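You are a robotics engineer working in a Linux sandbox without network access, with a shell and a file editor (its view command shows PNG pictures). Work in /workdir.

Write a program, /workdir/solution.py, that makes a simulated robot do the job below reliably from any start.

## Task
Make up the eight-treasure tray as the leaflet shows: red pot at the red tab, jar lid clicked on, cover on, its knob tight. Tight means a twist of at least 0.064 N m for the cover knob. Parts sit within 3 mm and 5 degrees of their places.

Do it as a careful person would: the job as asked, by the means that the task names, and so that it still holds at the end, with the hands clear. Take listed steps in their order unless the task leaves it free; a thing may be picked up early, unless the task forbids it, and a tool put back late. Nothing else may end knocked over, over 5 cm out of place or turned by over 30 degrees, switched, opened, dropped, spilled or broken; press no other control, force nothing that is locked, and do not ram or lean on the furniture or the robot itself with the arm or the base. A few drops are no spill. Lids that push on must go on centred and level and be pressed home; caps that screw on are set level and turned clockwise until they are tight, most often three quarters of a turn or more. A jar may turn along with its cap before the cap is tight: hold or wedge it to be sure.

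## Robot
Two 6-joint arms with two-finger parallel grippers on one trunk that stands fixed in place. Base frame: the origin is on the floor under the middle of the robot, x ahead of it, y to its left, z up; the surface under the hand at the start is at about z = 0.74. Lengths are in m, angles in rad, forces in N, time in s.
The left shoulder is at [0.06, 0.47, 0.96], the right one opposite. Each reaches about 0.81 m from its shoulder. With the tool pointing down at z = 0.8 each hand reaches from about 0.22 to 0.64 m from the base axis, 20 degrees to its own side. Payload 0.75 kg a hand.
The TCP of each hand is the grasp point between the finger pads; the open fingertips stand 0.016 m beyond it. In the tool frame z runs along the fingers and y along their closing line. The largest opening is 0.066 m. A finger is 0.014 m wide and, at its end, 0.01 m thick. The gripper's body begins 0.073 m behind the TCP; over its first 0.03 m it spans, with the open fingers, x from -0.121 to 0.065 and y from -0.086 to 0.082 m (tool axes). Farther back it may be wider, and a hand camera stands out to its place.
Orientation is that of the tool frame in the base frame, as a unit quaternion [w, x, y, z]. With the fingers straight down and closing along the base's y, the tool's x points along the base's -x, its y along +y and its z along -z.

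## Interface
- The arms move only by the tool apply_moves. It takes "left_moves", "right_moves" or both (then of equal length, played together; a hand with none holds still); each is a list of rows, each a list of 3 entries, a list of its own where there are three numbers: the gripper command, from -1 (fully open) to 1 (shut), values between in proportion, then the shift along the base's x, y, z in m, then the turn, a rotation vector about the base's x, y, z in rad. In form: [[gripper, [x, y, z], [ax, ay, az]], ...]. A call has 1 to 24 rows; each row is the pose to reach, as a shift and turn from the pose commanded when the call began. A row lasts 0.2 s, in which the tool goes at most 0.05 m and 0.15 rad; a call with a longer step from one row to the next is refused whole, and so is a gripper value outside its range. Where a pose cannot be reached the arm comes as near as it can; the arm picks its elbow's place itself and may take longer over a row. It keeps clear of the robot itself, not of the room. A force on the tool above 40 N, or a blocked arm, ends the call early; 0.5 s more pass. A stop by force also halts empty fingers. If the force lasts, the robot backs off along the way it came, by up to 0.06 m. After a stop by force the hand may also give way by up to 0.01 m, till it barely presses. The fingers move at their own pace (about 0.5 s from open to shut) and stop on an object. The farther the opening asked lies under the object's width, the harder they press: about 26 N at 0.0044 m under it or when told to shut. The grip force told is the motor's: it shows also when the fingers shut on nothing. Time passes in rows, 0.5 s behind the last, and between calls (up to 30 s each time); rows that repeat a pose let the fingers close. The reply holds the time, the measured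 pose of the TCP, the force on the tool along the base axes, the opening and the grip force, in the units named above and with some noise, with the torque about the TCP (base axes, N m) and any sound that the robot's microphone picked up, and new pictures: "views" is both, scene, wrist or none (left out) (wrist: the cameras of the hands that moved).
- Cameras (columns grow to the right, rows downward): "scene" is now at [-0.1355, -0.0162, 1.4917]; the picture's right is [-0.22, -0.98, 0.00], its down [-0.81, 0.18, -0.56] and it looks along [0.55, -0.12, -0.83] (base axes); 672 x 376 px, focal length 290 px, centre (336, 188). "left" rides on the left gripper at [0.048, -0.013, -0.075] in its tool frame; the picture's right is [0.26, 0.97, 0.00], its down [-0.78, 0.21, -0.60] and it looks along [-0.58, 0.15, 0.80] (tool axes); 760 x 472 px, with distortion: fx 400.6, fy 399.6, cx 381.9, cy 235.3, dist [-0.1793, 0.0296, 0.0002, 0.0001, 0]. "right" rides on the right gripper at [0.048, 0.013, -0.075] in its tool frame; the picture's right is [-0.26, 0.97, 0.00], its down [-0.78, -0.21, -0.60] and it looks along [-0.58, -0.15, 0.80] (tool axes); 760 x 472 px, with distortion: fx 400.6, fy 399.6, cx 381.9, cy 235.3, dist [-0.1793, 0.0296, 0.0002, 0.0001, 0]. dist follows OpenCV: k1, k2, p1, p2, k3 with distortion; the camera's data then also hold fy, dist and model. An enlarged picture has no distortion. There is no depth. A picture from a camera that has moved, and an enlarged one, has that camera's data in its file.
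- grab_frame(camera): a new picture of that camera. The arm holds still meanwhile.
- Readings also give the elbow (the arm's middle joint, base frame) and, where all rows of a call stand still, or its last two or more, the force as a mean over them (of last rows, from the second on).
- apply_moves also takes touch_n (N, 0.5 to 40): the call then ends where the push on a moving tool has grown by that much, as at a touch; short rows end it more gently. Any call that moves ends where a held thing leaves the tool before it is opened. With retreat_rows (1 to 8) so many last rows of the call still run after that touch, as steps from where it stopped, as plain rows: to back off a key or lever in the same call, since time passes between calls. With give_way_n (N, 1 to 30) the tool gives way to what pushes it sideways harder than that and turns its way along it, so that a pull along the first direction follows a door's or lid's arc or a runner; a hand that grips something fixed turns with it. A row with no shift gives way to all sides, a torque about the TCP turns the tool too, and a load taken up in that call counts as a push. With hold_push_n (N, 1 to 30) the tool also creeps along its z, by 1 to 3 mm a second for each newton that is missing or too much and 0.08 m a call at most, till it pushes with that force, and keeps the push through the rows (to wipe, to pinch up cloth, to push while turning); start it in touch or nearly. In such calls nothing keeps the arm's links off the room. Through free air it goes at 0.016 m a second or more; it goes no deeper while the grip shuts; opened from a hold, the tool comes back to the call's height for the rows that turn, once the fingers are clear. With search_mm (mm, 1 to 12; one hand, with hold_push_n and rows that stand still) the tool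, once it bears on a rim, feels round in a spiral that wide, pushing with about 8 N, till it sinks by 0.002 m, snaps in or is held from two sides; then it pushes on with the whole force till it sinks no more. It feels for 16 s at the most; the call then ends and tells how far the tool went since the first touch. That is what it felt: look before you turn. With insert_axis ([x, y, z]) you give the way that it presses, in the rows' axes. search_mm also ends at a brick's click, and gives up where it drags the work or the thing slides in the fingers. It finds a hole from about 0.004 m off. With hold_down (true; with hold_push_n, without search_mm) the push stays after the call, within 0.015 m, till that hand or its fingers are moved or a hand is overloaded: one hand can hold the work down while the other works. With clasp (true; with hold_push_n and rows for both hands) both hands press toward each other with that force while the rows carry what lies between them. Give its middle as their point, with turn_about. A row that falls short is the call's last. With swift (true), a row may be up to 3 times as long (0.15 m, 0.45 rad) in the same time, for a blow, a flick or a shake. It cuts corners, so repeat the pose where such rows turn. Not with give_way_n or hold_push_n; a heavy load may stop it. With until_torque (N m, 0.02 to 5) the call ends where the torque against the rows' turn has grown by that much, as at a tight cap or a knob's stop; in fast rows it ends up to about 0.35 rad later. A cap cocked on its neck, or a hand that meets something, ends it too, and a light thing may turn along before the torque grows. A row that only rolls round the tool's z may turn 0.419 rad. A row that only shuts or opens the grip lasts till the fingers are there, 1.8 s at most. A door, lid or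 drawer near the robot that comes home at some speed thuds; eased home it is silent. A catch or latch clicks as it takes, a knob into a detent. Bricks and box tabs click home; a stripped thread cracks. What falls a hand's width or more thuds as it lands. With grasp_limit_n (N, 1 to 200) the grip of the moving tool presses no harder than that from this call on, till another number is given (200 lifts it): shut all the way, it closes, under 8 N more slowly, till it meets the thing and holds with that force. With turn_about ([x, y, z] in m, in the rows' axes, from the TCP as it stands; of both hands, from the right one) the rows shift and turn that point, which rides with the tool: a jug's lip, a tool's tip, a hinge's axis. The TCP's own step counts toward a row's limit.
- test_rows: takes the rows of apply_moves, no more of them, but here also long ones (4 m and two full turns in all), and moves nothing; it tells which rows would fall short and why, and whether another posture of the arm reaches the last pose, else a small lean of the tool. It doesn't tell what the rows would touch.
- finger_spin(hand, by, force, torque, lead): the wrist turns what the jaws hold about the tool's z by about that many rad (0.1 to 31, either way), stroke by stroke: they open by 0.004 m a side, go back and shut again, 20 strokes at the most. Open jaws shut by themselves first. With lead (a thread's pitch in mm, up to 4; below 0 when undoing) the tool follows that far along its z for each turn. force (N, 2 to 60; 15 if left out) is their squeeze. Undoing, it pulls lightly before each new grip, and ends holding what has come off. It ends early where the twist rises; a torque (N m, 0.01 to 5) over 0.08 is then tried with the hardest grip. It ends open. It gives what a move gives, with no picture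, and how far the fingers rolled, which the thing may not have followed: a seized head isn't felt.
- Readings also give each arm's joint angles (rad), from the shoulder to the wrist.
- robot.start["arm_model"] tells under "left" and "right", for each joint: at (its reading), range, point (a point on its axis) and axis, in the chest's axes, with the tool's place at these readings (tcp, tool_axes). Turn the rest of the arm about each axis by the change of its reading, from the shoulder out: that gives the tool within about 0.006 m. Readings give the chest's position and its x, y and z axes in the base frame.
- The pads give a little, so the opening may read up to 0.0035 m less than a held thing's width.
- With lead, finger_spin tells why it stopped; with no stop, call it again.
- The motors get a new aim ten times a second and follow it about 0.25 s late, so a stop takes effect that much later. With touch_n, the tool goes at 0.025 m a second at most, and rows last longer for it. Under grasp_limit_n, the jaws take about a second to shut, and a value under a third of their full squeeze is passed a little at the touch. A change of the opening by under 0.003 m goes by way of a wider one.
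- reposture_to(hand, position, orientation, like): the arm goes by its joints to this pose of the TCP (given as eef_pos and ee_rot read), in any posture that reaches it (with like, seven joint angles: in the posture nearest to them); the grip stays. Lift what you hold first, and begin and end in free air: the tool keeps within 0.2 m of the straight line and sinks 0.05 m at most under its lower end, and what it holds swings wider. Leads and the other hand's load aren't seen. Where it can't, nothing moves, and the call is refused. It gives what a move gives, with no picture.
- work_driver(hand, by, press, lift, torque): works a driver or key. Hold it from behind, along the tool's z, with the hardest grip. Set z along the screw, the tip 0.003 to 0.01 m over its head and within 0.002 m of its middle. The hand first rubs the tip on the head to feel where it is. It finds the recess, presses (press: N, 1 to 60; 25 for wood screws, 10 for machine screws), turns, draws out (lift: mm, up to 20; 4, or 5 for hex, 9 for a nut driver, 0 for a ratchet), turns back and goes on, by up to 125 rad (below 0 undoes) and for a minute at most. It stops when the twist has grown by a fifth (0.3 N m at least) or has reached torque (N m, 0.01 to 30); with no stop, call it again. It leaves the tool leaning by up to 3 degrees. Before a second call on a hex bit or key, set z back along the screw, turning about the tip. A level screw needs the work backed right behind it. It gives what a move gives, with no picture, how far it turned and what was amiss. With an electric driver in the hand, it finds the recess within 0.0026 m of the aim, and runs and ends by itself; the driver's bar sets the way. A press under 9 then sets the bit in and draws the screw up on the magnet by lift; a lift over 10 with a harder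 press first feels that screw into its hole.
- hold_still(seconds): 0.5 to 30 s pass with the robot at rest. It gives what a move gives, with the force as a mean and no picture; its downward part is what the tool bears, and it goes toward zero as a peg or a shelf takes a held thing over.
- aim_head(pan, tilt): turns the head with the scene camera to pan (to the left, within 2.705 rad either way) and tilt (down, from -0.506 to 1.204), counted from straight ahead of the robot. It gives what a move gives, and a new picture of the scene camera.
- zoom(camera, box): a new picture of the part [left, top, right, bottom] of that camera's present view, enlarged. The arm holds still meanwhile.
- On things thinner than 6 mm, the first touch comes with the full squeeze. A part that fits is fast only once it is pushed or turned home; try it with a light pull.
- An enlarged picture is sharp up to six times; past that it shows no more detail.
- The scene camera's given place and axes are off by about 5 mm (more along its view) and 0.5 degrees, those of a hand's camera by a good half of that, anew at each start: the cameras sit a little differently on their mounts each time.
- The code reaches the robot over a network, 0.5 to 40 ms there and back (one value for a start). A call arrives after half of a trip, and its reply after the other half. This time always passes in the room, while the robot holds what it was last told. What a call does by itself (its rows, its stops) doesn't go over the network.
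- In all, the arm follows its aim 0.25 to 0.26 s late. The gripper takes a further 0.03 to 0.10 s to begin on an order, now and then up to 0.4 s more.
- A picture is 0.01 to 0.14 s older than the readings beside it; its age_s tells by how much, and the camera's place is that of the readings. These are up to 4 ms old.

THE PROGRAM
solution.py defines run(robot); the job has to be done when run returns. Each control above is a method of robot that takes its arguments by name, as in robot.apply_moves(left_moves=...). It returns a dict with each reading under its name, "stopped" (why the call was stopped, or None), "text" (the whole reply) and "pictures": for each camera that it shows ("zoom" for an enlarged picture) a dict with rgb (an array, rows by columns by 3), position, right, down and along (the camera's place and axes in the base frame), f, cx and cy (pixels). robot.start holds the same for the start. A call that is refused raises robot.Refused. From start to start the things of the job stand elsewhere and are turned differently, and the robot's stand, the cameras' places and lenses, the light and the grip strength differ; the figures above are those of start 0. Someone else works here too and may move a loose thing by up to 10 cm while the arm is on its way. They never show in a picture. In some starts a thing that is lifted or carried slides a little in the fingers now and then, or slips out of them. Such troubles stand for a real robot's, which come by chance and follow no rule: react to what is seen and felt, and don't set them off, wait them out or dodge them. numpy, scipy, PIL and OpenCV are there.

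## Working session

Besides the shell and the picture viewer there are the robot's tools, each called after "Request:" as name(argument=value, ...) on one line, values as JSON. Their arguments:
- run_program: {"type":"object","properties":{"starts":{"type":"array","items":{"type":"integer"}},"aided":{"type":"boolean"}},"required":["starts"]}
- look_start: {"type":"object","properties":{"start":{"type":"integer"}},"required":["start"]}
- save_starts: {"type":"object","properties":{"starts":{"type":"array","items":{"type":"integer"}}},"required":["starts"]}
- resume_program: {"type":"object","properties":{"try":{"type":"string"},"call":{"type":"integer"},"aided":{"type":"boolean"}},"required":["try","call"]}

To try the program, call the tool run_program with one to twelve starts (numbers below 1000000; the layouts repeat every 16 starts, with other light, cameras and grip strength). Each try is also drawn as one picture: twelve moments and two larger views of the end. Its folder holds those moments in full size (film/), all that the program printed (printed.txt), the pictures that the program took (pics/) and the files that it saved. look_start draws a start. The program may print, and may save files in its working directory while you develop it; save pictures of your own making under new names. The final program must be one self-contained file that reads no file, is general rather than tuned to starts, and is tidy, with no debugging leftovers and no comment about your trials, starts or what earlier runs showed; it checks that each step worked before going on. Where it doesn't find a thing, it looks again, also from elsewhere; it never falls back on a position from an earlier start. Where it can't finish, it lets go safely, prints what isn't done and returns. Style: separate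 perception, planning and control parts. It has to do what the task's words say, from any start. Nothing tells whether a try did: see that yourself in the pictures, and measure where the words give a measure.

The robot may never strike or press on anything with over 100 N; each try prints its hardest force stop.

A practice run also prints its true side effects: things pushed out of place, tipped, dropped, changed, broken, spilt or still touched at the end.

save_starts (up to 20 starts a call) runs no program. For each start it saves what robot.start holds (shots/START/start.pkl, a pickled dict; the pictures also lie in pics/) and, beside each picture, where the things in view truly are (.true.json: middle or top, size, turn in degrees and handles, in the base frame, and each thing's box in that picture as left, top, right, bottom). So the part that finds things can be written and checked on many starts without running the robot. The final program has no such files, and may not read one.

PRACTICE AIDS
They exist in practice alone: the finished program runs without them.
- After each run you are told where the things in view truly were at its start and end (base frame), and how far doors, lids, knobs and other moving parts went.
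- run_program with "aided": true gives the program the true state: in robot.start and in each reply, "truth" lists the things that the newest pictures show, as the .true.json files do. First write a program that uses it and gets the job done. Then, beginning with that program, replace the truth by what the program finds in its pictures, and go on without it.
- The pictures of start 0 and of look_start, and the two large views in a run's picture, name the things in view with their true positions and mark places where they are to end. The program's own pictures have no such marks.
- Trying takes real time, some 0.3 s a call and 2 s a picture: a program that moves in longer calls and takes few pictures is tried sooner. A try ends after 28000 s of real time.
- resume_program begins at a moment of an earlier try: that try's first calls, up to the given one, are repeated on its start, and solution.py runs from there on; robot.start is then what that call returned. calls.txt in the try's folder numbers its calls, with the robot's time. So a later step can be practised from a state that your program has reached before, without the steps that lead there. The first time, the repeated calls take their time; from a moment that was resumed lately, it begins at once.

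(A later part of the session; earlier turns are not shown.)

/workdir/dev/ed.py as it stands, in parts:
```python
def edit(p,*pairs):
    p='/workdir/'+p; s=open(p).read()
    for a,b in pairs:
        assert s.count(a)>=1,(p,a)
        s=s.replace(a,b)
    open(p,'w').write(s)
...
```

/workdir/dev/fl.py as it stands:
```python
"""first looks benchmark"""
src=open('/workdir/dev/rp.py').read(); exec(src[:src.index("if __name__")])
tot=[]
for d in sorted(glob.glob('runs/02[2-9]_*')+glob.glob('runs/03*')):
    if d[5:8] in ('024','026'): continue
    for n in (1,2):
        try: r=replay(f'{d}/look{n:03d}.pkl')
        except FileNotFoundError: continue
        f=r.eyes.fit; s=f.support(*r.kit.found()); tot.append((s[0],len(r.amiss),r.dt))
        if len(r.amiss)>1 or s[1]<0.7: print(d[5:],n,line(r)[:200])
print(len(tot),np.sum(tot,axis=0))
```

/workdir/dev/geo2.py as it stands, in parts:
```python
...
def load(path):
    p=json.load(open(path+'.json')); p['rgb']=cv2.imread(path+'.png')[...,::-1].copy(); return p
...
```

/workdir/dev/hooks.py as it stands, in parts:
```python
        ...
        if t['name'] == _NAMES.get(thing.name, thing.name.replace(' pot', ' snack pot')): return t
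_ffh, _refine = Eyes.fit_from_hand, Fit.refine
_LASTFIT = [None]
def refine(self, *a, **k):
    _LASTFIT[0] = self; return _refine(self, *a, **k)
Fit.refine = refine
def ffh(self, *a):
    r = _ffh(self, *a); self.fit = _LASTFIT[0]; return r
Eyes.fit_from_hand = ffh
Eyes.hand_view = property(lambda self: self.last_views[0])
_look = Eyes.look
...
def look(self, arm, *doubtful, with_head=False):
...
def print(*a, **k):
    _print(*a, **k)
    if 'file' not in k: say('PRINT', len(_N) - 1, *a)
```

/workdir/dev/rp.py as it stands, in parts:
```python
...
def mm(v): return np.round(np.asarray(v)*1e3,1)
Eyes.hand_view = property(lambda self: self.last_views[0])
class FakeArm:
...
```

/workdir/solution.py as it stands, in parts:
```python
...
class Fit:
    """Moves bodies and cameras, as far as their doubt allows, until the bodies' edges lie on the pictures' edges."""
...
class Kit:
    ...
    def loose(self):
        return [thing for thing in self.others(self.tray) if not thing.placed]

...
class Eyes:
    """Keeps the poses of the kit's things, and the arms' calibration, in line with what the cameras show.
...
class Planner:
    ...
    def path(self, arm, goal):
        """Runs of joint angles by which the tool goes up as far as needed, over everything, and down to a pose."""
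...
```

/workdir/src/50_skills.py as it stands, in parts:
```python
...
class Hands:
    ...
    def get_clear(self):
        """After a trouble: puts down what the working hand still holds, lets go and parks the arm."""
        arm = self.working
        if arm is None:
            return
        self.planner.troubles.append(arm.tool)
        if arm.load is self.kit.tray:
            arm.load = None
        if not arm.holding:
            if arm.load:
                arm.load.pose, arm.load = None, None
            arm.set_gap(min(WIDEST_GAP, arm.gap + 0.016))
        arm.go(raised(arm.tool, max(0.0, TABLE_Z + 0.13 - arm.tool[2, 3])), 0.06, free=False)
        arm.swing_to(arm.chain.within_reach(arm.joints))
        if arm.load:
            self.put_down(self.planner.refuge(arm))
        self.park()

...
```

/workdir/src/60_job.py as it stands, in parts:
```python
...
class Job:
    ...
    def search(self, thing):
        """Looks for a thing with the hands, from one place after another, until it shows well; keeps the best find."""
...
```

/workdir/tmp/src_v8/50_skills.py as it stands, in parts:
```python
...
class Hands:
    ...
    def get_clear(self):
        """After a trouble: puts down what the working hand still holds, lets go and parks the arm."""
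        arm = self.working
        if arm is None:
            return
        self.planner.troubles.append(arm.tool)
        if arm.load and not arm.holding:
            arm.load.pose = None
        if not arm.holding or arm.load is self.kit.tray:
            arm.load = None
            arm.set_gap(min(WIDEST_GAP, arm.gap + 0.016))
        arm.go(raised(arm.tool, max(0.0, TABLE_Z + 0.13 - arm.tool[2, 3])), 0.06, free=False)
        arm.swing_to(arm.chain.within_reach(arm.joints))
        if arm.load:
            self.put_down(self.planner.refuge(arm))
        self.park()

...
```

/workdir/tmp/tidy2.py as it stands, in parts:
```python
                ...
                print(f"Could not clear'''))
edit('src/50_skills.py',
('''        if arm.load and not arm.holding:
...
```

```bash
cd /workdir; export OMP_NUM_THREADS=1 OPENBLAS_NUM_THREADS=1; cat > tmp/tidy3.py <<'EOF'
import sys; sys.path.insert(0,'dev'); from ed import *
edit('src/50_skills.py',
('''        if arm.load is self.kit.tray:
            arm.load = None
        if not arm.holding:
            if arm.load:
                arm.load.pose, arm.load = None, None
''','''        if not arm.holding or arm.load is self.kit.tray:
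            if arm.load in self.kit.loose():
                arm.load.pose = None
            arm.load = None
'''))
edit('dev/rp.py',
('''Eyes.hand_view =''','''_ffh, _refine = Eyes.fit_from_hand, Fit.refine
_LASTFIT = [None]
def refine(self, *a, **k):
    _LASTFIT[0] = self; return _refine(self, *a, **k)
Fit.refine = refine
def ffh(self, *a):
    r = _ffh(self, *a); self.fit = _LASTFIT[0]; return r
Eyes.fit_from_hand = ffh
Eyes.hand_view ='''))
EOF
python3 tmp/tidy3.py; dev/mk.sh; head -5 dev/geo2.py; cat > tmp/unused.py <<'EOF'
import ast,collections,re,builtins
src=open('solution.py').read(); t=ast.parse(src)
words=collections.Counter(re.findall(r'[A-Za-z_][A-Za-z_0-9]*',src))
loads=collections.Counter()
for n in ast.walk(t):
    if isinstance(n,ast.Name) and isinstance(n.ctx,ast.Load): loads[n.id]+=1
    if isinstance(n,ast.Attribute) and isinstance(n.ctx,ast.Load): loads[n.attr]+=1
for n in ast.walk(t):
    if isinstance(n,(ast.FunctionDef,ast.ClassDef)) and not loads[n.name] and not n.name.startswith('__'): print('def',n.name)
    if isinstance(n,ast.Name) and isinstance(n.ctx,ast.Store) and not loads[n.id] and n.id!='_': print('name',n.id,n.lineno)
    if isinstance(n,ast.Attribute) and isinstance(n.ctx,ast.Store) and not loads[n.attr]: print('attr',n.attr,n.lineno)
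    if isinstance(n,ast.alias) and not loads[n.asname or n.name]: print('import',n.name)
    if isinstance(n,ast.FunctionDef):
        L={m.id for m in ast.walk(n) if isinstance(m,ast.Name) and isinstance(m.ctx,ast.Load)}
        S={m.id for m in ast.walk(n) if isinstance(m,ast.Name) and isinstance(m.ctx,ast.Store)}|{a.arg for a in n.args.args}
        for x in S-L-{'_'}: print('local',n.name,x)
defined={m.id for m in ast.walk(t) if isinstance(m,ast.Name) and isinstance(m.ctx,ast.Store)}|{m.arg for m in ast.walk(t) if isinstance(m,ast.arg)}|{m.name for m in ast.walk(t) if isinstance(m,(ast.FunctionDef,ast.ClassDef,ast.alias,ast.ExceptHandler))}|{'np'}|set(dir(builtins))
print('undefined',{m.id for m in ast.walk(t) if isinstance(m,ast.Name)}-defined)
EOF
python3 tmp/unused.py; (timeout 500 python3 dev/fl.py > tmp/fl.txt 2>&1 &) ; timeout 500 python3 dev/sim.py 0 10 | cut -c1-220; cat tmp/fl.txt
```

```text
built
import json,glob,pickle,sys
for f in sorted(glob.glob('/workdir/src/*.py')): exec(compile(open(f).read(),f,'exec'))
np.set_printoptions(precision=2,suppress=True,linewidth=200)
def load(path):
    p=json.load(open(path+'.json')); p['rgb']=cv2.imread(path+'.png')[...,::-1].copy(); return p
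local close_in self
local grip self
local turn self
undefined set()
ok 0 L0 [ 1. -1.] legs 16 see:R-20/56 jar:R20/57 red:R5/24 tea:R-0/24 ora:L>0.32,-0.11:20/24 ora:R5/24 pur:L>0.37,0.09:-0/24 pur:R20/24 yel:R>0.46,-0.24:-0/24 yel:R42/12 blu:R35/12 pin:R>0.32,0.03:-0/12 pin:L-15/24 gre:L
ok 1 L1 [3. 5.] legs 15 drag [-0.01 -0.02] see:R10/56 jar:R-15/57 red:R-0/24 tea:R-0/24 ora:L>0.31,-0.11:20/12 ora:R-0/24 pur:L>0.34,0.09:-0/24 pur:R15/24 yel:R>0.49,-0.27:-0/12 yel:R35/12 blu:R30/12 pin:R35/12 gre:L10/1
ok 2 L2 [ 2. -3.] legs 15 see:R-20/56 jar:R-20/57 red:R5/24 tea:R-0/24 ora:L>0.34,-0.12:20/24 ora:R5/24 pur:L>0.37,0.09:-0/24 pur:R20/24 yel:R42/12 blu:R35/12 pin:R>0.31,-0.09:-0/24 pin:L20/24 gre:L10/12 cov:L30/4 cov:R2
ok 3 L3 [ 18. -15.] legs 16 see:R-20/56 jar:R20/57 red:R5/24 tea:R-0/24 ora:L>0.34,-0.11:25/24 ora:R5/24 pur:L>0.37,0.09:-0/24 pur:R20/24 yel:R>0.49,-0.26:5/24 yel:R42/12 blu:R40/12 pin:R>0.34,-0.12:-5/24 pin:L25/24 gre:
ok 4 L4 [-6. -1.] legs 20 blu:L>0.39,0.05:-0/24 drag [-0.04  0.02] see:R>0.43,-0.11:-0/56 see:L35/56 jar:R>0.40,-0.14:5/57 jar:L35/57 red:R>0.44,-0.02:5/12 red:L15/24 tea:R30/12 ora:L>0.42,0.41:-0/24 ora:L45/24 pur:L40/1
ok 5 L5 [-7. -8.] legs 15 drag [-0.01 -0.02] see:R10/56 jar:R10/57 red:R-0/24 tea:R-5/24 ora:L>0.31,-0.13:25/12 ora:R-0/24 pur:L>0.31,0.09:-0/24 pur:R15/24 yel:R>0.57,-0.23:20/24 yel:R35/12 blu:R30/12 pin:R35/24 gre:L10/
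ok 6 L6 [ 9. 11.] legs 13 drag [-0.02  0.04] see:R35/56 jar:R35/57 red:L10/24 tea:R15/12 ora:L35/24 pur:L30/12 yel:R>0.42,-0.08:15/12 yel:L30/12 blu:L10/24 pin:L40/12 gre:L-5/24 cov:L10/4 cov:R35/29 screw L15/29 90 5s
ok 7 L7 [0. 2.] legs 15 drag [-0.02  0.02] see:R40/56 jar:R40/57 red:L15/24 tea:R15/12 ora:L>0.38,-0.05:10/24 ora:R30/24 pur:L40/12 yel:R>0.34,0.13:30/12 yel:L48/12 blu:L20/24 pin:R>0.37,-0.03:-0/24 pin:L10/24 gre:L-0/24
ok 8 L8 [-16.  -8.] legs 15 see:R15/56 jar:R15/57 red:R5/24 tea:R-0/24 ora:L>0.32,-0.11:20/24 ora:R5/24 pur:L>0.34,0.09:-0/24 pur:R20/24 yel:R40/12 blu:R35/12 pin:R>0.32,0.03:-0/12 pin:L-15/24 gre:L5/12 cov:L25/4 cov:R15
ok 9 L9 [-7.  1.] legs 14 drag [-0.03  0.03] see:R40/56 jar:R42/57 red:L20/24 tea:R15/12 ora:L42/24 pur:L35/12 yel:R>0.45,-0.11:20/24 yel:L40/12 blu:L20/24 pin:R>0.34,-0.04:-0/24 pin:L5/24 gre:L-0/24 cov:L15/4 cov:R40/29
```

```bash
cd /workdir; sleep 60; cat tmp/fl.txt; wc solution.py; grep -n "print\|open(" solution.py; grep -n -i "start \|trial\|run " solution.py | grep '#\|"""' | head -20
```

```text
  2426  14417 125835 solution.py
953:        if cv2.pointPolygonTest(footprint(other), view.on_level(pixel, level + 0.012)[:2], True) > -0.005:
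1025:    taken = [] if fallen else [footprint(other) for other in others]
1039:def footprint(thing):
1085:    """The heights of the leaflet: a wide, printed board that leans back behind the things."""
1086:    printed = np.zeros(grid.shape[:2], np.uint8)
1090:        printed |= view.holds(pixels) & (sampled(closed(crisp & ~known, 55) * ~known, pixels) > 0)
1091:    labels = cv2.connectedComponents(cv2.morphologyEx(printed, cv2.MORPH_OPEN, np.ones((21, 21))))[1]
1740:                          if shift.any() and cv2.intersectConvexConvex(outline, footprint(thing))[0] > 0]
2331:                print(f"Planning anew: {news}.")
2335:                print(f"Could not {step.words}: {trouble}.")
2349:                print(f"Could not clear the hands: {trouble}.")
2424:        print("Not done: " + "; ".join(step.words for step in job.steps_left()) + ".")
2426:        print("The tray is made up and its knob is tight.")
```

```bash
cd /workdir; sleep 45; cat tmp/fl.txt; pgrep -f dev/fl.py
```

```text
80 [81874.       1.     112.79]
```

Request:
run_program(starts=[208,212,215,217,219,222])

```text
start 208: the program ran to its end; ended at 1037 s after 708 calls; force stops 0; side effects: none; picture: runs/032_start208/film.png
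truly, at the start (base frame, m): lacquer tray middle [0.505, -0.025, 0.755], turned -90.0 degrees; red snack pot middle [0.316, -0.135, 0.765], turned -88.0 degrees; teal snack pot middle [0.432, -0.239, 0.765], turned -85.0 degrees; orange snack pot middle [0.304, 0.333, 0.765], turned 84.0 degrees; purple snack pot middle [0.312, 0.098, 0.765], turned -92.0 degrees; yellow snack pot middle [0.578, -0.262, 0.765], turned 5.0 degrees; blue snack pot middle [0.33, -0.017, 0.765], turned -94.0 degrees; pink snack pot middle [0.315, -0.263, 0.765], turned -80.0 degrees; green snack pot middle [0.328, 0.225, 0.765], turned -88.0 degrees; seed jar middle [0.342, -0.38, 0.763], turned -100.0 degrees; tray cover middle [0.506, 0.247, 0.767], turned -91.0 degrees; jar lid middle [0.476, -0.346, 0.746], turned 91.0 degrees; cover knob middle [0.61, -0.359, 0.753], turned 167.0 degrees; side board middle [0.47, -0.57, 0.795], turned -90.0 degrees; sign board middle [0.554, -0.57, 0.813], turned -90.0 degrees; side board middle [0.512, -0.57, 0.795], turned -90.0 degrees
truly, at the end (base frame, m): lacquer tray middle [0.491, -0.062, 0.755], turned -91.0 degrees; red snack pot middle [0.429, -0.061, 0.771], turned -91.0 degrees; teal snack pot middle [0.449, -0.11, 0.771], turned -46.0 degrees; orange snack pot middle [0.498, -0.132, 0.771], turned -1.0 degrees; purple snack pot middle [0.549, -0.112, 0.771], turned 44.0 degrees; yellow snack pot middle [0.57, -0.063, 0.771], turned 90.0 degrees; blue snack pot middle [0.55, -0.012, 0.771], turned 134.0 degrees; pink snack pot middle [0.501, 0.009, 0.771], turned 179.0 degrees; green snack pot middle [0.45, -0.012, 0.771], turned -136.0 degrees; seed jar middle [0.5, -0.061, 0.769], turned -178.0 degrees; tray cover middle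 [0.499, -0.062, 0.789], turned -2.0 degrees; jar lid middle [0.5, -0.061, 0.793], turned 88.0 degrees; cover knob middle [0.499, -0.062, 0.82], turned 162.0 degrees; express label middle [0.437, 0.58, 0.815], turned -90.0 degrees; cone shelf middle [0.331, -0.57, 0.757], turned -90.0 degrees; shelf rest middle [0.331, -0.57, 0.747], turned -90.0 degrees
truly, parts that move: gift box right inner wall turns from 90 (shut) to 0 (open) degrees: 0 at the start, 0 to 0 on the way, 0 at the end; gift box right wall top turns from 90 (shut) to 0 (open) degrees: 0 at the start, 0 to 0 on the way, 0 at the end
The tray is made up and its knob is tight.

start 212: the program ran to its end; ended at 1500 s after 1085 calls; force stops 0; side effects: none; picture: runs/032_start212/film.png
truly, at the start (base frame, m): lacquer tray middle [0.605, 0.075, 0.755], turned -90.0 degrees; red snack pot middle [0.395, -0.039, 0.765], turned 25.0 degrees; teal snack pot middle [0.558, -0.129, 0.765], turned -73.0 degrees; orange snack pot middle [0.42, 0.423, 0.765], turned -171.0 degrees; purple snack pot middle [0.419, 0.195, 0.765], turned -94.0 degrees; yellow snack pot middle [0.681, -0.153, 0.765], turned -71.0 degrees; blue snack pot middle [0.424, 0.078, 0.765], turned -99.0 degrees; pink snack pot middle [0.393, -0.232, 0.765], turned 21.0 degrees; green snack pot middle [0.429, 0.304, 0.765], turned -92.0 degrees; seed jar middle [0.498, -0.238, 0.763], turned -157.0 degrees; tray cover middle [0.613, 0.336, 0.767], turned -91.0 degrees; jar lid middle [0.615, -0.275, 0.746], turned -89.0 degrees; cover knob middle [0.708, -0.261, 0.753], turned 36.0 degrees; cone shelf middle [0.431, -0.47, 0.757], turned -90.0 degrees
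truly, at the end (base frame, m): lacquer tray middle [0.567, 0.097, 0.755], turned -90.0 degrees; red snack pot middle [0.505, 0.098, 0.771], turned -90.0 degrees; teal snack pot middle [0.524, 0.048, 0.771], turned -45.0 degrees; orange snack pot middle [0.576, 0.026, 0.771], turned 0.0 degrees; purple snack pot middle [0.625, 0.047, 0.771], turned 45.0 degrees; yellow snack pot middle [0.646, 0.096, 0.771], turned 90.0 degrees; blue snack pot middle [0.625, 0.146, 0.771], turned 135.0 degrees; pink snack pot middle [0.576, 0.168, 0.771], turned 180.0 degrees; green snack pot middle [0.526, 0.147, 0.771], turned -135.0 degrees; seed jar middle [0.576, 0.098, 0.769], turned -108.0 degrees; tray cover middle [0.575, 0.097, 0.789], turned -91.0 degrees; jar lid middle [0.575, 0.098, 0.793], turned -108.0 degrees; cover knob middle [0.575, 0.097, 0.82], turned 55.0 degrees; cone shelf middle [0.431, -0.47, 0.757], turned -90.0 degrees; shelf rest middle [0.431, -0.47, 0.747], turned -90.0 degrees; express label middle [0.537, 0.68, 0.815], turned -90.0 degrees
truly, parts that move: gift box right inner wall turns from 90 (shut) to 0 (open) degrees: 0 at the start, 0 to 0 on the way, 0 at the end; gift box right wall top turns from 90 (shut) to 0 (open) degrees: 0 at the start, 0 to 0 on the way, 0 at the end
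Could not put the cover knob in its place: the right arm was stopped: stopped in row 11 (right hand): the held thing left the tool; the commanded pose is now the measured one.
Could not tighten the cover knob: the fingers did not get round the cover knob.
The tray is made up and its knob is tight.

start 215: the program ran to its end; ended at 1316 s after 885 calls; force stops 0; side effects: none; picture: runs/032_start215/film.png
truly, at the start (base frame, m): lacquer tray middle [0.555, 0.025, 0.755], turned -90.0 degrees; red snack pot middle [0.365, -0.081, 0.765], turned -89.0 degrees; teal snack pot middle [0.495, -0.159, 0.765], turned -4.0 degrees; orange snack pot middle [0.335, 0.416, 0.765], turned 81.0 degrees; purple snack pot middle [0.38, 0.146, 0.765], turned -92.0 degrees; yellow snack pot middle [0.621, -0.191, 0.765], turned 127.0 degrees; blue snack pot middle [0.361, 0.034, 0.765], turned -91.0 degrees; pink snack pot middle [0.388, -0.191, 0.765], turned -91.0 degrees; green snack pot middle [0.365, 0.266, 0.765], turned -84.0 degrees; seed jar middle [0.405, -0.285, 0.763], turned -15.0 degrees; tray cover middle [0.555, 0.283, 0.767], turned -90.0 degrees; jar lid middle [0.525, -0.3, 0.746], turned -173.0 degrees; cover knob middle [0.666, -0.411, 0.753], turned -140.0 degrees; cone shelf middle [0.381, -0.52, 0.757], turned -90.0 degrees; label rail middle [0.478, -0.52, 0.771], turned -90.0 degrees; side board middle [0.52, -0.52, 0.795], turned -90.0 degrees
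truly, at the end (base frame, m): lacquer tray middle [0.529, 0.06, 0.755], turned -90.0 degrees; red snack pot middle [0.467, 0.06, 0.771], turned -90.0 degrees; teal snack pot middle [0.488, 0.011, 0.771], turned -45.0 degrees; orange snack pot middle [0.538, -0.01, 0.771], turned 0.0 degrees; purple snack pot middle [0.588, 0.01, 0.771], turned 45.0 degrees; yellow snack pot middle [0.608, 0.059, 0.771], turned 90.0 degrees; blue snack pot middle [0.588, 0.11, 0.771], turned 135.0 degrees; pink snack pot middle [0.539, 0.13, 0.771], turned 180.0 degrees; green snack pot middle [0.489, 0.11, 0.771], turned -135.0 degrees; seed jar middle [0.538, 0.061, 0.769], turned -137.0 degrees; tray cover middle [0.538, 0.06, 0.789], turned -92.0 degrees; jar lid middle [0.538, 0.061, 0.793], turned -68.0 degrees; cover knob middle [0.538, 0.06, 0.82], turned -6.0 degrees; cone shelf middle [0.381, -0.52, 0.757], turned -90.0 degrees; express label middle [0.487, 0.63, 0.815], turned -90.0 degrees; shelf rest middle [0.381, -0.52, 0.747], turned -90.0 degrees
truly, parts that move: gift box right inner wall turns from 90 (shut) to 0 (open) degrees: 0 at the start, 0 to 0 on the way, 0 at the end; gift box right wall top turns from 90 (shut) to 0 (open) degrees: 0 at the start, 0 to 0 on the way, 0 at the end
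Could not put the orange pot in its place: the left arm was stopped: stopped in row 4 (left hand): the held thing left the tool; the commanded pose is now the measured one.
The tray is made up and its knob is tight.

start 217: the program ran to its end; ended at 1177 s after 801 calls; force stops 0; side effects: none; picture: runs/032_start217/film.png
truly, at the start (base frame, m): lacquer tray middle [0.555, 0.025, 0.755], turned -90.0 degrees; red snack pot middle [0.376, -0.078, 0.765], turned -90.0 degrees; teal snack pot middle [0.489, -0.181, 0.765], turned -78.0 degrees; orange snack pot middle [0.332, 0.38, 0.765], turned 66.0 degrees; purple snack pot middle [0.369, 0.15, 0.765], turned -81.0 degrees; yellow snack pot middle [0.614, -0.163, 0.765], turned 66.0 degrees; blue snack pot middle [0.349, 0.031, 0.765], turned 96.0 degrees; pink snack pot middle [0.38, -0.179, 0.765], turned -89.0 degrees; green snack pot middle [0.37, 0.265, 0.765], turned -95.0 degrees; seed jar middle [0.355, -0.282, 0.763], turned -93.0 degrees; tray cover middle [0.556, 0.299, 0.767], turned -91.0 degrees; jar lid middle [0.598, -0.318, 0.746], turned -102.0 degrees; cover knob middle [0.718, -0.311, 0.753], turned -165.0 degrees
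truly, at the end (base frame, m): lacquer tray middle [0.524, 0.054, 0.755], turned -91.0 degrees; red snack pot middle [0.463, 0.055, 0.771], turned -91.0 degrees; teal snack pot middle [0.483, 0.005, 0.771], turned -46.0 degrees; orange snack pot middle [0.532, -0.017, 0.771], turned -1.0 degrees; purple snack pot middle [0.581, 0.004, 0.771], turned 44.0 degrees; yellow snack pot middle [0.603, 0.053, 0.771], turned 90.0 degrees; blue snack pot middle [0.584, 0.103, 0.771], turned 134.0 degrees; pink snack pot middle [0.534, 0.125, 0.771], turned 180.0 degrees; green snack pot middle [0.484, 0.104, 0.771], turned -136.0 degrees; seed jar middle [0.532, 0.054, 0.769], turned 152.0 degrees; tray cover middle [0.533, 0.054, 0.789], turned -92.0 degrees; jar lid middle [0.532, 0.054, 0.793], turned 20.0 degrees; cover knob middle [0.533, 0.054, 0.82], turned -105.0 degrees; cone shelf middle [0.381, -0.52, 0.757], turned -90.0 degrees; express label middle [0.487, 0.63, 0.815], turned -90.0 degrees; shelf rest middle [0.381, -0.52, 0.747], turned -90.0 degrees
truly, parts that move: gift box right inner wall turns from 90 (shut) to 0 (open) degrees: 0 at the start, 0 to 0 on the way, 0 at the end; gift box right wall top turns from 90 (shut) to 0 (open) degrees: 0 at the start, 0 to 0 on the way, 0 at the end
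Could not put the purple pot in its place: the purple pot is not where it should be.
The tray is made up and its knob is tight.

start 219: the program ran to its end; ended at 943 s after 670 calls; force stops 0; side effects: none; picture: runs/032_start219/film.png
truly, at the start (base frame, m): lacquer tray middle [0.505, -0.125, 0.755], turned -90.0 degrees; red snack pot middle [0.324, -0.223, 0.765], turned -95.0 degrees; teal snack pot middle [0.441, -0.349, 0.765], turned -72.0 degrees; orange snack pot middle [0.33, 0.246, 0.765], turned -161.0 degrees; purple snack pot middle [0.32, 0.005, 0.765], turned -90.0 degrees; yellow snack pot middle [0.565, -0.331, 0.765], turned -75.0 degrees; blue snack pot middle [0.322, -0.114, 0.765], turned -95.0 degrees; pink snack pot middle [0.326, -0.375, 0.765], turned -94.0 degrees; green snack pot middle [0.324, 0.121, 0.765], turned -85.0 degrees; seed jar middle [0.334, -0.48, 0.763], turned -111.0 degrees; tray cover middle [0.521, 0.15, 0.767], turned -90.0 degrees; jar lid middle [0.463, -0.478, 0.746], turned -164.0 degrees; cover knob middle [0.588, -0.463, 0.753], turned -97.0 degrees; side board middle [0.47, -0.67, 0.795], turned -90.0 degrees; side board middle [0.512, -0.67, 0.795], turned -90.0 degrees; label rail middle [0.428, -0.67, 0.771], turned -90.0 degrees
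truly, at the end (base frame, m): lacquer tray middle [0.504, -0.124, 0.755], turned -91.0 degrees; red snack pot middle [0.442, -0.122, 0.771], turned -91.0 degrees; teal snack pot middle [0.463, -0.174, 0.771], turned -46.0 degrees; orange snack pot middle [0.511, -0.195, 0.771], turned -1.0 degrees; purple snack pot middle [0.562, -0.174, 0.771], turned 44.0 degrees; yellow snack pot middle [0.584, -0.125, 0.771], turned 89.0 degrees; blue snack pot middle [0.564, -0.075, 0.771], turned 134.0 degrees; pink snack pot middle [0.514, -0.054, 0.771], turned 179.0 degrees; green snack pot middle [0.464, -0.073, 0.771], turned -136.0 degrees; seed jar middle [0.513, -0.123, 0.769], turned -119.0 degrees; tray cover middle [0.513, -0.124, 0.789], turned -47.0 degrees; jar lid middle [0.513, -0.123, 0.792], turned -166.0 degrees; cover knob middle [0.513, -0.124, 0.82], turned -96.0 degrees; express label middle [0.437, 0.48, 0.815], turned -90.0 degrees; gift box right wall top middle [0.314, 0.575, 0.741], turned to 0.0 degrees (shut 90.0, open 0.0); cone shelf middle [0.331, -0.67, 0.757], turned -90.0 degrees
truly, parts that move: gift box right wall top turns from 90 (shut) to 0 (open) degrees: 0 at the start, 0 to 0 on the way, 0 at the end; gift box right inner wall turns from 90 (shut) to 0 (open) degrees: 0 at the start, 0 to 0 on the way, 0 at the end
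Planning anew: the yellow pot has been moved.
Could not put the teal pot in its place: the right arm was stopped: stopped in row 2 (right hand): the held thing left the tool; the commanded pose is now the measured one.
Could not put the yellow pot in its place: the right arm was stopped: stopped in row 1 (right hand): the held thing left the tool; the commanded pose is now the measured one.
The tray is made up and its knob is tight.

start 222: the program ran to its end; ended at 954 s after 667 calls; force stops 0; side effects: none; picture: runs/032_start222/film.png
truly, at the start (base frame, m): lacquer tray middle [0.505, -0.125, 0.755], turned -90.0 degrees; red snack pot middle [0.314, -0.234, 0.765], turned -87.0 degrees; teal snack pot middle [0.432, -0.343, 0.765], turned -93.0 degrees; orange snack pot middle [0.345, 0.284, 0.765], turned 179.0 degrees; purple snack pot middle [0.314, -0.012, 0.765], turned -91.0 degrees; yellow snack pot middle [0.579, -0.32, 0.765], turned -174.0 degrees; blue snack pot middle [0.325, -0.119, 0.765], turned -97.0 degrees; pink snack pot middle [0.327, -0.35, 0.765], turned -87.0 degrees; green snack pot middle [0.313, 0.141, 0.765], turned -91.0 degrees; seed jar middle [0.356, -0.461, 0.763], turned -92.0 degrees; tray cover middle [0.521, 0.15, 0.767], turned -90.0 degrees; jar lid middle [0.504, -0.462, 0.746], turned 162.0 degrees; cover knob middle [0.658, -0.475, 0.753], turned -163.0 degrees; cone shelf middle [0.331, -0.67, 0.757], turned -90.0 degrees; side board middle [0.47, -0.67, 0.795], turned -90.0 degrees; label rail middle [0.428, -0.67, 0.771], turned -90.0 degrees
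truly, at the end (base frame, m): lacquer tray middle [0.506, -0.124, 0.755], turned -91.0 degrees; red snack pot middle [0.445, -0.123, 0.771], turned -90.0 degrees; teal snack pot middle [0.464, -0.173, 0.771], turned -45.0 degrees; orange snack pot middle [0.514, -0.195, 0.771], turned -1.0 degrees; purple snack pot middle [0.564, -0.174, 0.771], turned 45.0 degrees; yellow snack pot middle [0.586, -0.125, 0.771], turned 89.0 degrees; blue snack pot middle [0.565, -0.074, 0.771], turned 134.0 degrees; pink snack pot middle [0.515, -0.053, 0.771], turned 180.0 degrees; green snack pot middle [0.465, -0.073, 0.771], turned -135.0 degrees; seed jar middle [0.515, -0.124, 0.769], turned -90.0 degrees; tray cover middle [0.515, -0.124, 0.789], turned -92.0 degrees; jar lid middle [0.515, -0.124, 0.792], turned 165.0 degrees; cover knob middle [0.515, -0.124, 0.82], turned -179.0 degrees; express label middle [0.437, 0.48, 0.815], turned -90.0 degrees; gift box right wall top middle [0.314, 0.575, 0.741], turned to 0.0 degrees (shut 90.0, open 0.0); gift box right inner wall middle [0.314, 0.536, 0.741], turned to 0.0 degrees (shut 90.0, open 0.0)
truly, parts that move: gift box right wall top turns from 90 (shut) to 0 (open) degrees: 0 at the start, 0 to 0 on the way, 0 at the end; gift box right inner wall turns from 90 (shut) to 0 (open) degrees: 0 at the start, 0 to 0 on the way, 0 at the end
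Could not put the teal pot in its place: the right arm was stopped: stopped in row 2 (right hand): the held thing left the tool; the commanded pose is now the measured one.
The tray is made up and its knob is tight.
```

```bash
cd /workdir; ls runs/032_start208 runs/032_start208/film; ls runs/032_start208/pics | wc -l; head -30 runs/032_start208/calls.txt | cut -c1-200; cat runs/032_start208/printed.txt
```

```text
runs/032_start208:
calls.txt
film
film.png
pics
printed.txt
solution.py

runs/032_start208/film:
00_0s.png
01_36s.png
02_74s.png
03_125s.png
04_174s.png
05_242s.png
06_346s.png
07_478s.png
08_623s.png
09_774s.png
10_912s.png
11_1037s.png
452
1 2.4 s reposture_to
2 3.9 s reposture_to
3 3.9 s grab_frame
4 4.0 s grab_frame
5 5.3 s reposture_to
6 5.3 s grab_frame
7 6.5 s aim_head
8 6.5 s zoom
9 6.6 s zoom
10 6.6 s zoom
11 6.7 s zoom
12 15.4 s apply_moves
13 15.4 s grab_frame
14 20.3 s apply_moves
15 23.6 s apply_moves
16 23.6 s grab_frame
17 29.9 s apply_moves
18 29.9 s grab_frame
19 30.2 s zoom
20 32.0 s apply_moves
21 32.1 s grab_frame
22 33.3 s apply_moves
23 34.8 s apply_moves
24 35.9 s apply_moves
25 36.0 s grab_frame
26 40.1 s apply_moves
27 41.0 s apply_moves
28 42.0 s apply_moves
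29 43.1 s apply_moves
30 44.6 s apply_moves
The tray is made up and its knob is tight.
```

View /workdir/runs/032_start208/film.png

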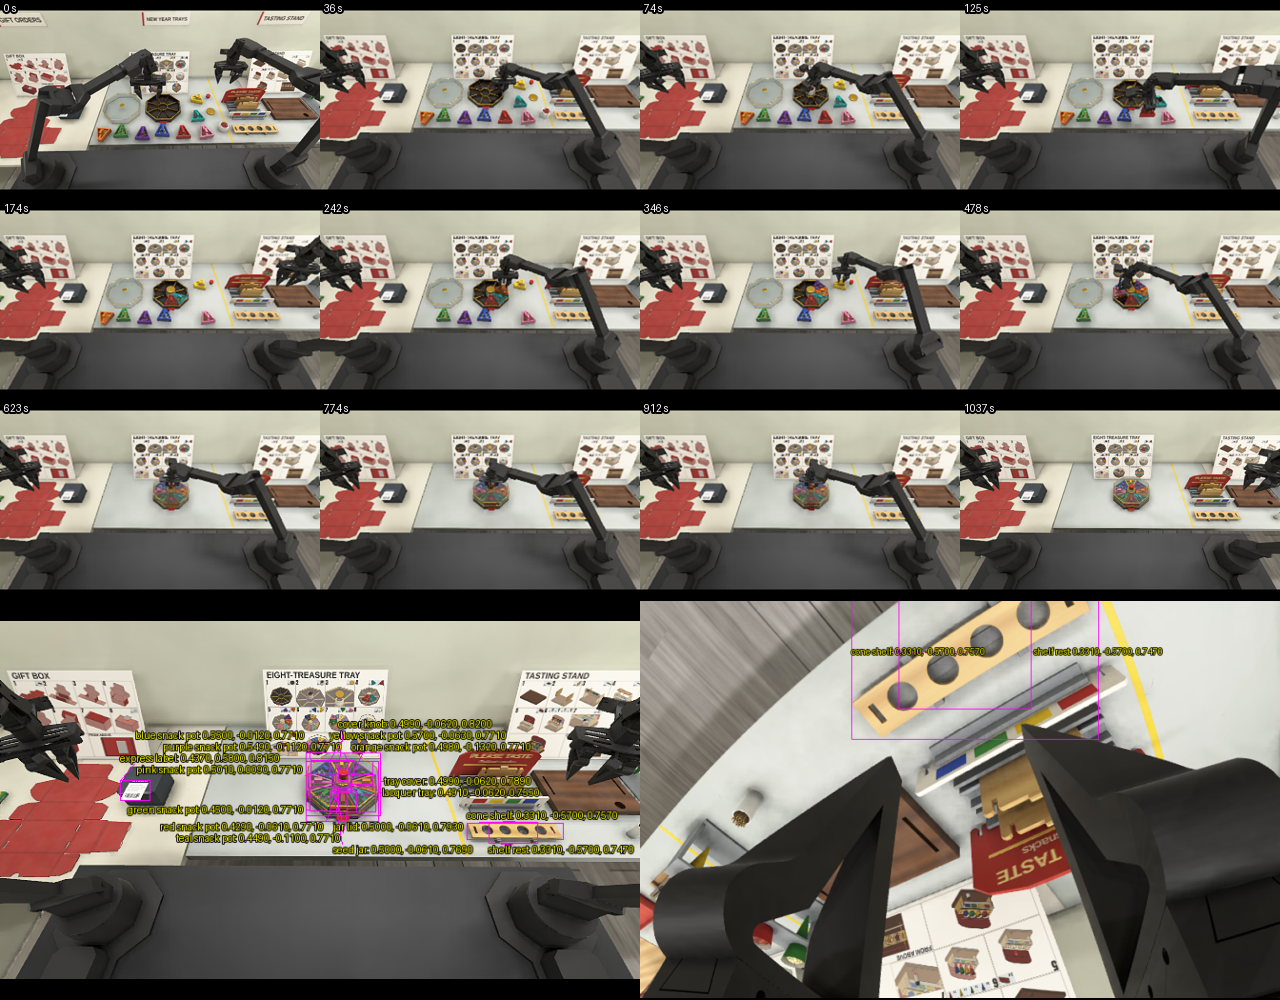

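```bash
cd /workdir; grep -h -A3 "press_lid" runs/031_start146/dev.txt | head -20 | cut -c1-200; grep -h "jar lid est" runs/031_*/dev.txt | cut -c1-200 | head -14; for s in 212 215 217 219 222; do echo == $s; grep -n -v "apply_moves$\|grab_frame$\|zoom$\|hold_still$" runs/032_start$s/calls.txt | cut -c1-160 | tail -n +4; done; ls runs/032_start212/pics | head -5
```

```text
[167] press_lid 
  look028 t=248 right corr [ 0.6 -0.3 -0.1] [ 0.1 -0.  -0. ] sd [0.5 0.5 0.1] tra:480/533 tea:29/29 pur:11/11 yel:54/54 cov:371/404 lid:61/63  0.6s
    settle 3.4 -> [-0.2  0.6  0.4  1.4 -1.2  1.5] in 4
     push 6.0 [0.6, 0.0, 2.4] [509.7 -34.6 816. ]
      jar lid est [ 401.8 -388.2    0.2] [-0.4 -0.1 -3.1] true ([0.405, -0.382, 0.746], 113.0, 0, [0.74, 0.753])
      jar lid est [516.  -28.7  45.2] [-10.9   2.6  -0.2] true ([0.512, -0.021, 0.796], -140.0, 11, [0.783, 0.81])
      jar lid est [510.4 -28.6  49.1] [-10.6  -2.1  -1. ] true ([0.512, -0.021, 0.796], -140.0, 11, [0.783, 0.81])
      jar lid est [ 543.2 -389.7   -0. ] [   0.     0.  -153.5] true ([0.548, -0.383, 0.746], 71.0, 0, [0.74, 0.752])
      jar lid est [ 544.  -389.3    0.4] [   0.1   -0.  -153.1] true ([0.548, -0.383, 0.746], 71.0, 0, [0.74, 0.752])
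      jar lid est [511.2 -33.9  59.4] [ 0.1 -0.2 -0.5] true ([0.514, -0.023, 0.797], -135.0, 10, [0.785, 0.809])
      jar lid est [510.7 -32.5  46. ] [ 0.   0.  -0.2] true ([0.512, -0.026, 0.793], -135.0, 0, [0.787, 0.799])
      jar lid est [ 431.3 -307.    -0.8] [ 0.5 -0.1  1.3] true ([0.428, -0.317, 0.747], 3.0, 0, [0.741, 0.753])
      jar lid est [498.8 -34.5  59.4] [ -0.2   0.  -30.1] true ([0.494, -0.043, 0.793], -29.0, 0, [0.787, 0.799])
      jar lid est [498.1 -34.8  46. ] [  0.    0.  -30.2] true ([0.494, -0.043, 0.793], -29.0, 0, [0.787, 0.799])
      jar lid est [ 503.1 -317.    -0.4] [-0.1 -0.   4.2] true ([0.5, -0.317, 0.746], 94.0, 0, [0.74, 0.752])
      jar lid est [496.4  48.8  56.8] [  -0.4   -0.2 -165.3] true ([0.494, 0.05, 0.794], -77.0, 0, [0.788, 0.8])
      jar lid est [497.   49.2  46. ] [  -0.    -0.  -165.4] true ([0.493, 0.049, 0.793], -77.0, 0, [0.787, 0.799])
      jar lid est [ 524.2 -303.6    0.2] [-0.3 -0.4  0.4] true ([0.527, -0.297, 0.746], -173.0, 0, [0.74, 0.753])
== 212
640:640 809.8 s reposture_to
956:956 1326.1 s reposture_to
== 215
228:228 319.2 s reposture_to
== 217
216:216 295.3 s reposture_to
== 219
136:136 154.1 s reposture_to
281:281 329.5 s reposture_to
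== 222
121:121 143.1 s reposture_to
000_left.json
000_left.png
000_right.json
000_right.png
000_scene.json
```

```bash
cd /workdir; cat > tmp/lidz.py <<'EOF'
import pickle,glob,re,sys
for d in sorted(glob.glob('runs/031_*'))+sorted(glob.glob('runs/02[5-8]_*')):
    try: L=open(d+'/dev.txt').read().split('\n')
    except Exception: continue
    k=[i for i,l in enumerate(L) if 'snap' in l]
    if not k: print(d,'no snap'); continue
    looks=[(i,int(re.search(r'look(\d+)',l).group(1))) for i,l in enumerate(L) if re.match(r'  look\d',l)]
    before=[n for i,n in looks if i<k[0]][-2:]; after=[n for i,n in looks if i>k[0]]; after=after[:3]+after[-1:]
    ctx=[l for l in L[:k[0]] if l.startswith('[')][-1]
    out=[]
    for n in before+[None]+after:
        if n is None: out.append('SNAP'); continue
        T={t['name']:t for t in pickle.load(open(f'{d}/look{n:03d}.pkl','rb'))['truth'] or []}
        t=T.get('jar lid'); j=T.get('seed jar'); out.append(t and (t['centre'][2],t['foot_top_z'],t['tilt'], j and j['foot_top_z']))
    if any(o and o!='SNAP' for o in out): print(d[5:],ctx,len(k),*out)
EOF
python3 tmp/lidz.py | cut -c1-330
```

```text
031_start146 [167] press_lid  1 (0.793, [0.787, 0.799], 0, [0.746, 0.793]) (0.793, [0.787, 0.799], 0, [0.746, 0.793]) SNAP (0.792, [0.786, 0.798], 0, [0.746, 0.793]) (0.792, [0.786, 0.798], 0, [0.746, 0.793]) (0.792, [0.786, 0.798], 0, [0.746, 0.793]) (0.792, [0.786, 0.798], 0, [0.746, 0.793])
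031_start147 [143] let_go  1 (0.819, [0.813, 0.826], 1, [0.746, 0.793]) (0.807, [0.8, 0.813], 1, [0.746, 0.793]) SNAP (0.793, [0.787, 0.799], 0, [0.746, 0.793]) (0.793, [0.787, 0.799], 0, [0.746, 0.793]) (0.793, [0.787, 0.799], 0, [0.746, 0.793]) (0.793, [0.787, 0.799], 0, [0.746, 0.793])
031_start150 [95] press_lid  1 (0.793, [0.787, 0.799], 0, [0.746, 0.793]) (0.793, [0.787, 0.799], 0, [0.746, 0.793]) SNAP (0.792, [0.786, 0.798], 0, [0.746, 0.793]) (0.792, [0.786, 0.798], 0, [0.746, 0.793]) (0.792, [0.786, 0.798], 0, [0.746, 0.793]) (0.792, [0.786, 0.798], 0, [0.746, 0.793])
031_start151 [248] press_lid  1 (0.793, [0.787, 0.799], 0, [0.746, 0.793]) (0.793, [0.787, 0.799], 0, [0.746, 0.793]) SNAP (0.792, [0.786, 0.798], 0, [0.746, 0.793]) (0.792, [0.786, 0.798], 0, [0.746, 0.793]) (0.792, [0.786, 0.798], 0, [0.746, 0.793]) (0.792, [0.786, 0.798], 0, [0.746, 0.793])
031_start154 [82] press_lid  1 (0.793, [0.787, 0.799], 0, [0.746, 0.793]) (0.793, [0.787, 0.799], 0, [0.746, 0.793]) SNAP (0.792, [0.786, 0.798], 0, [0.746, 0.793]) (0.792, [0.786, 0.798], 0, [0.746, 0.793]) (0.792, [0.786, 0.798], 0, [0.746, 0.793]) (0.792, [0.786, 0.798], 0, [0.746, 0.793])
031_start156 [183] press_lid  1 (0.793, [0.787, 0.799], 0, [0.746, 0.793]) (0.793, [0.787, 0.799], 0, [0.746, 0.793]) SNAP (0.792, [0.786, 0.798], 0, [0.746, 0.793]) (0.792, [0.786, 0.798], 0, [0.746, 0.793]) (0.792, [0.786, 0.798], 0, [0.746, 0.793]) (0.792, [0.786, 0.798], 0, [0.746, 0.793])
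025_start70 [96] press_lid  1 (0.793, [0.787, 0.799], 0, [0.746, 0.793]) (0.793, [0.787, 0.799], 0, [0.746, 0.793]) SNAP (0.792, [0.786, 0.798], 0, [0.746, 0.793]) (0.792, [0.786, 0.798], 0, [0.746, 0.793]) (0.792, [0.786, 0.798], 0, [0.746, 0.793]) (0.792, [0.786, 0.798], 0, [0.746, 0.793])
025_start72 [73] press_lid  1 (0.793, [0.787, 0.799], 0, [0.746, 0.793]) (0.793, [0.787, 0.799], 0, [0.746, 0.793]) SNAP (0.792, [0.786, 0.798], 0, [0.746, 0.793]) (0.792, [0.786, 0.798], 0, [0.746, 0.793]) (0.792, [0.786, 0.798], 0, [0.746, 0.793]) (0.792, [0.786, 0.798], 0, [0.746, 0.793])
025_start74 [109] press_lid  1 (0.793, [0.787, 0.799], 0, [0.746, 0.793]) (0.793, [0.787, 0.799], 0, [0.746, 0.793]) SNAP (0.792, [0.786, 0.798], 0, [0.746, 0.793]) (0.792, [0.786, 0.798], 0, [0.746, 0.793]) (0.792, [0.786, 0.798], 0, [0.746, 0.793]) (0.792, [0.786, 0.798], 0, [0.746, 0.793])
025_start76 [76] press_lid  1 (0.793, [0.787, 0.799], 0, [0.746, 0.793]) (0.793, [0.787, 0.799], 0, [0.746, 0.793]) SNAP (0.792, [0.786, 0.798], 0, [0.746, 0.793]) (0.792, [0.786, 0.798], 0, [0.746, 0.793]) (0.792, [0.786, 0.798], 0, [0.746, 0.793]) (0.792, [0.786, 0.798], 0, [0.746, 0.793])
025_start77 [95] press_lid  1 (0.793, [0.787, 0.799], 0, [0.746, 0.793]) (0.793, [0.787, 0.799], 0, [0.746, 0.793]) SNAP (0.792, [0.786, 0.798], 0, [0.746, 0.793]) (0.792, [0.786, 0.798], 0, [0.746, 0.793]) (0.792, [0.786, 0.798], 0, [0.746, 0.793]) (0.792, [0.786, 0.798], 0, [0.746, 0.793])
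025_start78 [68] press_lid  1 (0.793, [0.787, 0.799], 0, [0.746, 0.793]) (0.793, [0.787, 0.799], 0, [0.746, 0.793]) SNAP (0.792, [0.786, 0.798], 0, [0.746, 0.793]) (0.792, [0.786, 0.798], 0, [0.746, 0.793]) (0.792, [0.786, 0.798], 0, [0.746, 0.793]) (0.792, [0.786, 0.798], 0, [0.746, 0.793])
runs/026_start76 no snap
027_start65 [91] press_lid  11 (0.793, [0.787, 0.799], 0, [0.746, 0.793]) (0.793, [0.787, 0.799], 0, [0.746, 0.793]) SNAP (0.792, [0.786, 0.798], 0, [0.746, 0.793]) (0.792, [0.786, 0.798], 0, [0.746, 0.793]) (0.792, [0.786, 0.798], 0, [0.746, 0.793]) (0.792, [0.786, 0.798], 0, [0.746, 0.793])
runs/027_start68 no snap
027_start86 [97] press_lid  11 (0.793, [0.787, 0.799], 0, [0.746, 0.793]) (0.793, [0.787, 0.799], 0, [0.746, 0.793]) SNAP (0.793, [0.787, 0.799], 0, [0.746, 0.793]) (0.793, [0.787, 0.799], 0, [0.746, 0.793]) (0.793, [0.787, 0.799], 0, [0.746, 0.793]) (0.793, [0.787, 0.799], 0, [0.746, 0.793])
027_start88 [70] press_lid  10 (0.793, [0.787, 0.799], 0, [0.746, 0.793]) (0.793, [0.787, 0.799], 0, [0.746, 0.793]) SNAP (0.792, [0.786, 0.798], 0, [0.746, 0.793]) (0.792, [0.786, 0.798], 0, [0.746, 0.793]) (0.792, [0.786, 0.798], 0, [0.746, 0.793]) (0.792, [0.786, 0.798], 0, [0.746, 0.793])
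027_start91 [75] press_lid  7 (0.793, [0.787, 0.799], 0, [0.746, 0.793]) (0.793, [0.787, 0.799], 0, [0.746, 0.793]) SNAP (0.792, [0.786, 0.798], 0, [0.746, 0.793]) (0.792, [0.786, 0.798], 0, [0.746, 0.793]) (0.792, [0.786, 0.798], 0, [0.746, 0.793]) (0.792, [0.786, 0.798], 0, [0.746, 0.793])
027_start92 [84] press_lid  2 (0.793, [0.787, 0.799], 0, [0.746, 0.793]) (0.793, [0.787, 0.799], 0, [0.746, 0.793]) SNAP (0.793, [0.787, 0.799], 0, [0.746, 0.793]) (0.793, [0.787, 0.799], 0, [0.746, 0.793]) (0.793, [0.787, 0.799], 0, [0.746, 0.793]) (0.793, [0.787, 0.799], 0, [0.746, 0.793])
028_start100 [192] press_lid  3 (0.793, [0.787, 0.799], 0, [0.746, 0.793]) (0.793, [0.787, 0.799], 0, [0.746, 0.793]) SNAP (0.792, [0.786, 0.798], 0, [0.746, 0.793]) (0.792, [0.786, 0.798], 0, [0.746, 0.793]) (0.792, [0.786, 0.798], 0, [0.746, 0.793]) (0.792, [0.786, 0.798], 0, [0.746, 0.793])
028_start56 [68] press_lid  3 (0.793, [0.787, 0.799], 0, [0.746, 0.793]) (0.793, [0.787, 0.799], 0, [0.746, 0.793]) SNAP (0.792, [0.786, 0.798], 0, [0.746, 0.793]) (0.792, [0.786, 0.798], 0, [0.746, 0.793]) (0.792, [0.786, 0.798], 0, [0.746, 0.793]) (0.792, [0.786, 0.798], 0, [0.746, 0.793])
028_start59 [73] press_lid  3 (0.793, [0.787, 0.799], 0, [0.746, 0.793]) (0.793, [0.787, 0.799], 0, [0.746, 0.793]) SNAP (0.792, [0.786, 0.798], 0, [0.746, 0.793]) (0.792, [0.786, 0.798], 0, [0.746, 0.793]) (0.792, [0.786, 0.798], 0, [0.746, 0.793]) (0.792, [0.786, 0.798], 0, [0.746, 0.793])
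028_start71 [120] let_go  2 (0.818, [0.812, 0.824], 0, [0.746, 0.793]) (0.811, [0.804, 0.817], 0, [0.746, 0.793]) SNAP (0.793, [0.787, 0.799], 0, [0.746, 0.793]) (0.793, [0.787, 0.799], 0, [0.746, 0.793]) (0.793, [0.787, 0.799], 0, [0.746, 0.793]) (0.793, [0.787, 0.799], 0, [0.746, 0.793])
028_start73 [99] press_lid  2 (0.793, [0.787, 0.799], 0, [0.746, 0.793]) (0.793, [0.787, 0.799], 0, [0.746, 0.793]) SNAP (0.792, [0.786, 0.798], 0, [0.746, 0.793]) (0.792, [0.786, 0.798], 0, [0.746, 0.793]) (0.792, [0.786, 0.798], 0, [0.746, 0.793]) (0.792, [0.786, 0.798], 0, [0.746, 0.793])
028_start81 [87] press_lid  3 (0.793, [0.787, 0.799], 0, [0.746, 0.793]) (0.793, [0.787, 0.799], 0, [0.746, 0.793]) SNAP (0.792, [0.786, 0.798], 0, [0.746, 0.793]) (0.792, [0.786, 0.798], 0, [0.746, 0.793]) (0.792, [0.786, 0.798], 0, [0.746, 0.793]) (0.792, [0.786, 0.798], 0, [0.746, 0.793])
```

```bash
cd /workdir; ls runs/032_start208/pics/*.png | head -50 | xargs -n1 basename | tr '\n' ' '; echo; sed -n 60,125p runs/032_start208/calls.txt | awk '{printf "%s:%s:%s ", $1,$2,substr($4,1,1)}'; echo; cat dev/mont.py; grep -h "heard" runs/0[23]*/dev.txt | sed 's/.*heard/heard/' | sort | uniq -c | sort -rn | head
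```

```text
000_left.png 000_right.png 000_scene.png 003_left.png 004_right.png 007_right.png 008_scene.png 009_zoom.png 010_zoom.png 011_zoom.png 012_zoom.png 015_left.png 019_right.png 022_right.png 023_zoom.png 025_right.png 030_right.png 038_right.png 041_right.png 042_zoom.png 044_right.png 050_right.png 057_right.png 058_zoom.png 060_right.png 061_zoom.png 070_right.png 071_zoom.png 073_right.png 074_zoom.png 077_right.png 083_right.png 088_right.png 089_zoom.png 091_right.png 092_zoom.png 101_right.png 102_zoom.png 105_right.png 106_zoom.png 108_right.png 117_right.png 123_right.png 124_zoom.png 126_right.png 127_zoom.png 136_right.png 137_zoom.png 139_right.png 140_zoom.png 
60:85.0:a 61:85.0:g 62:85.3:z 63:87.3:a 64:87.3:g 65:88.4:a 66:90.0:a 67:90.9:a 68:92.0:a 69:92.0:g 70:93.4:a 71:94.5:a 72:97.9:a 73:97.9:g 74:98.0:z 75:99.5:a 76:99.6:g 77:99.6:z 78:101.2:a 79:102.1:a 80:103.6:a 81:104.5:a 82:106.1:a 83:107.4:a 84:109.0:a 85:109.0:g 86:109.1:z 87:111.7:a 88:111.8:g 89:112.2:z 90:114.0:a 91:114.0:g 92:115.2:a 93:116.3:a 94:117.2:a 95:118.1:a 96:119.7:a 97:120.6:a 98:121.7:a 99:121.7:g 100:123.2:a 101:124.5:a 102:127.0:a 103:128.2:a 104:128.2:g 105:128.3:z 106:129.8:a 107:129.8:g 108:129.9:z 109:131.3:a 110:132.8:a 111:134.5:a 112:136.5:a 113:137.8:a 114:139.1:a 115:139.2:g 116:139.2:z 117:141.5:a 118:141.5:g 119:142.0:z 120:143.8:a 121:143.8:g 122:145.1:a 123:146.6:a 124:147.6:a 125:148.7:a 
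import sys, cv2, numpy as np, glob
def mont(files,out,cols=2,scale=1.0,gamma=1.0,label=True):
    ims=[cv2.imread(f) if isinstance(f,str) else f for f in files]
    H=max(i.shape[0] for i in ims); W=max(i.shape[1] for i in ims)
    o=[]
    for f,i in zip(files,ims):
        if gamma!=1: i=(255*(i/255.)**gamma).astype(np.uint8)
        t=np.zeros((H,W,3),np.uint8); t[:i.shape[0],:i.shape[1]]=i
        if scale!=1: t=cv2.resize(t,None,fx=scale,fy=scale,interpolation=cv2.INTER_AREA if scale<1 else cv2.INTER_CUBIC)
        if label and isinstance(f,str): cv2.putText(t,f.split('/')[-1][:-4],(4,14),0,0.45,(0,255,255),1)
        o.append(t)
    while len(o)%cols: o.append(np.zeros_like(o[0]))
    cv2.imwrite(out,np.vstack([np.hstack(o[r:r+cols]) for r in range(0,len(o),cols)]))
if __name__=='__main__':
    mont(sys.argv[5:],sys.argv[1],int(sys.argv[2]),float(sys.argv[3]),float(sys.argv[4]))
     51 heard: snap']
      6 heard: thud']
      1 heard: snap', 'stops so far: 6, the hardest at 46 N']
```

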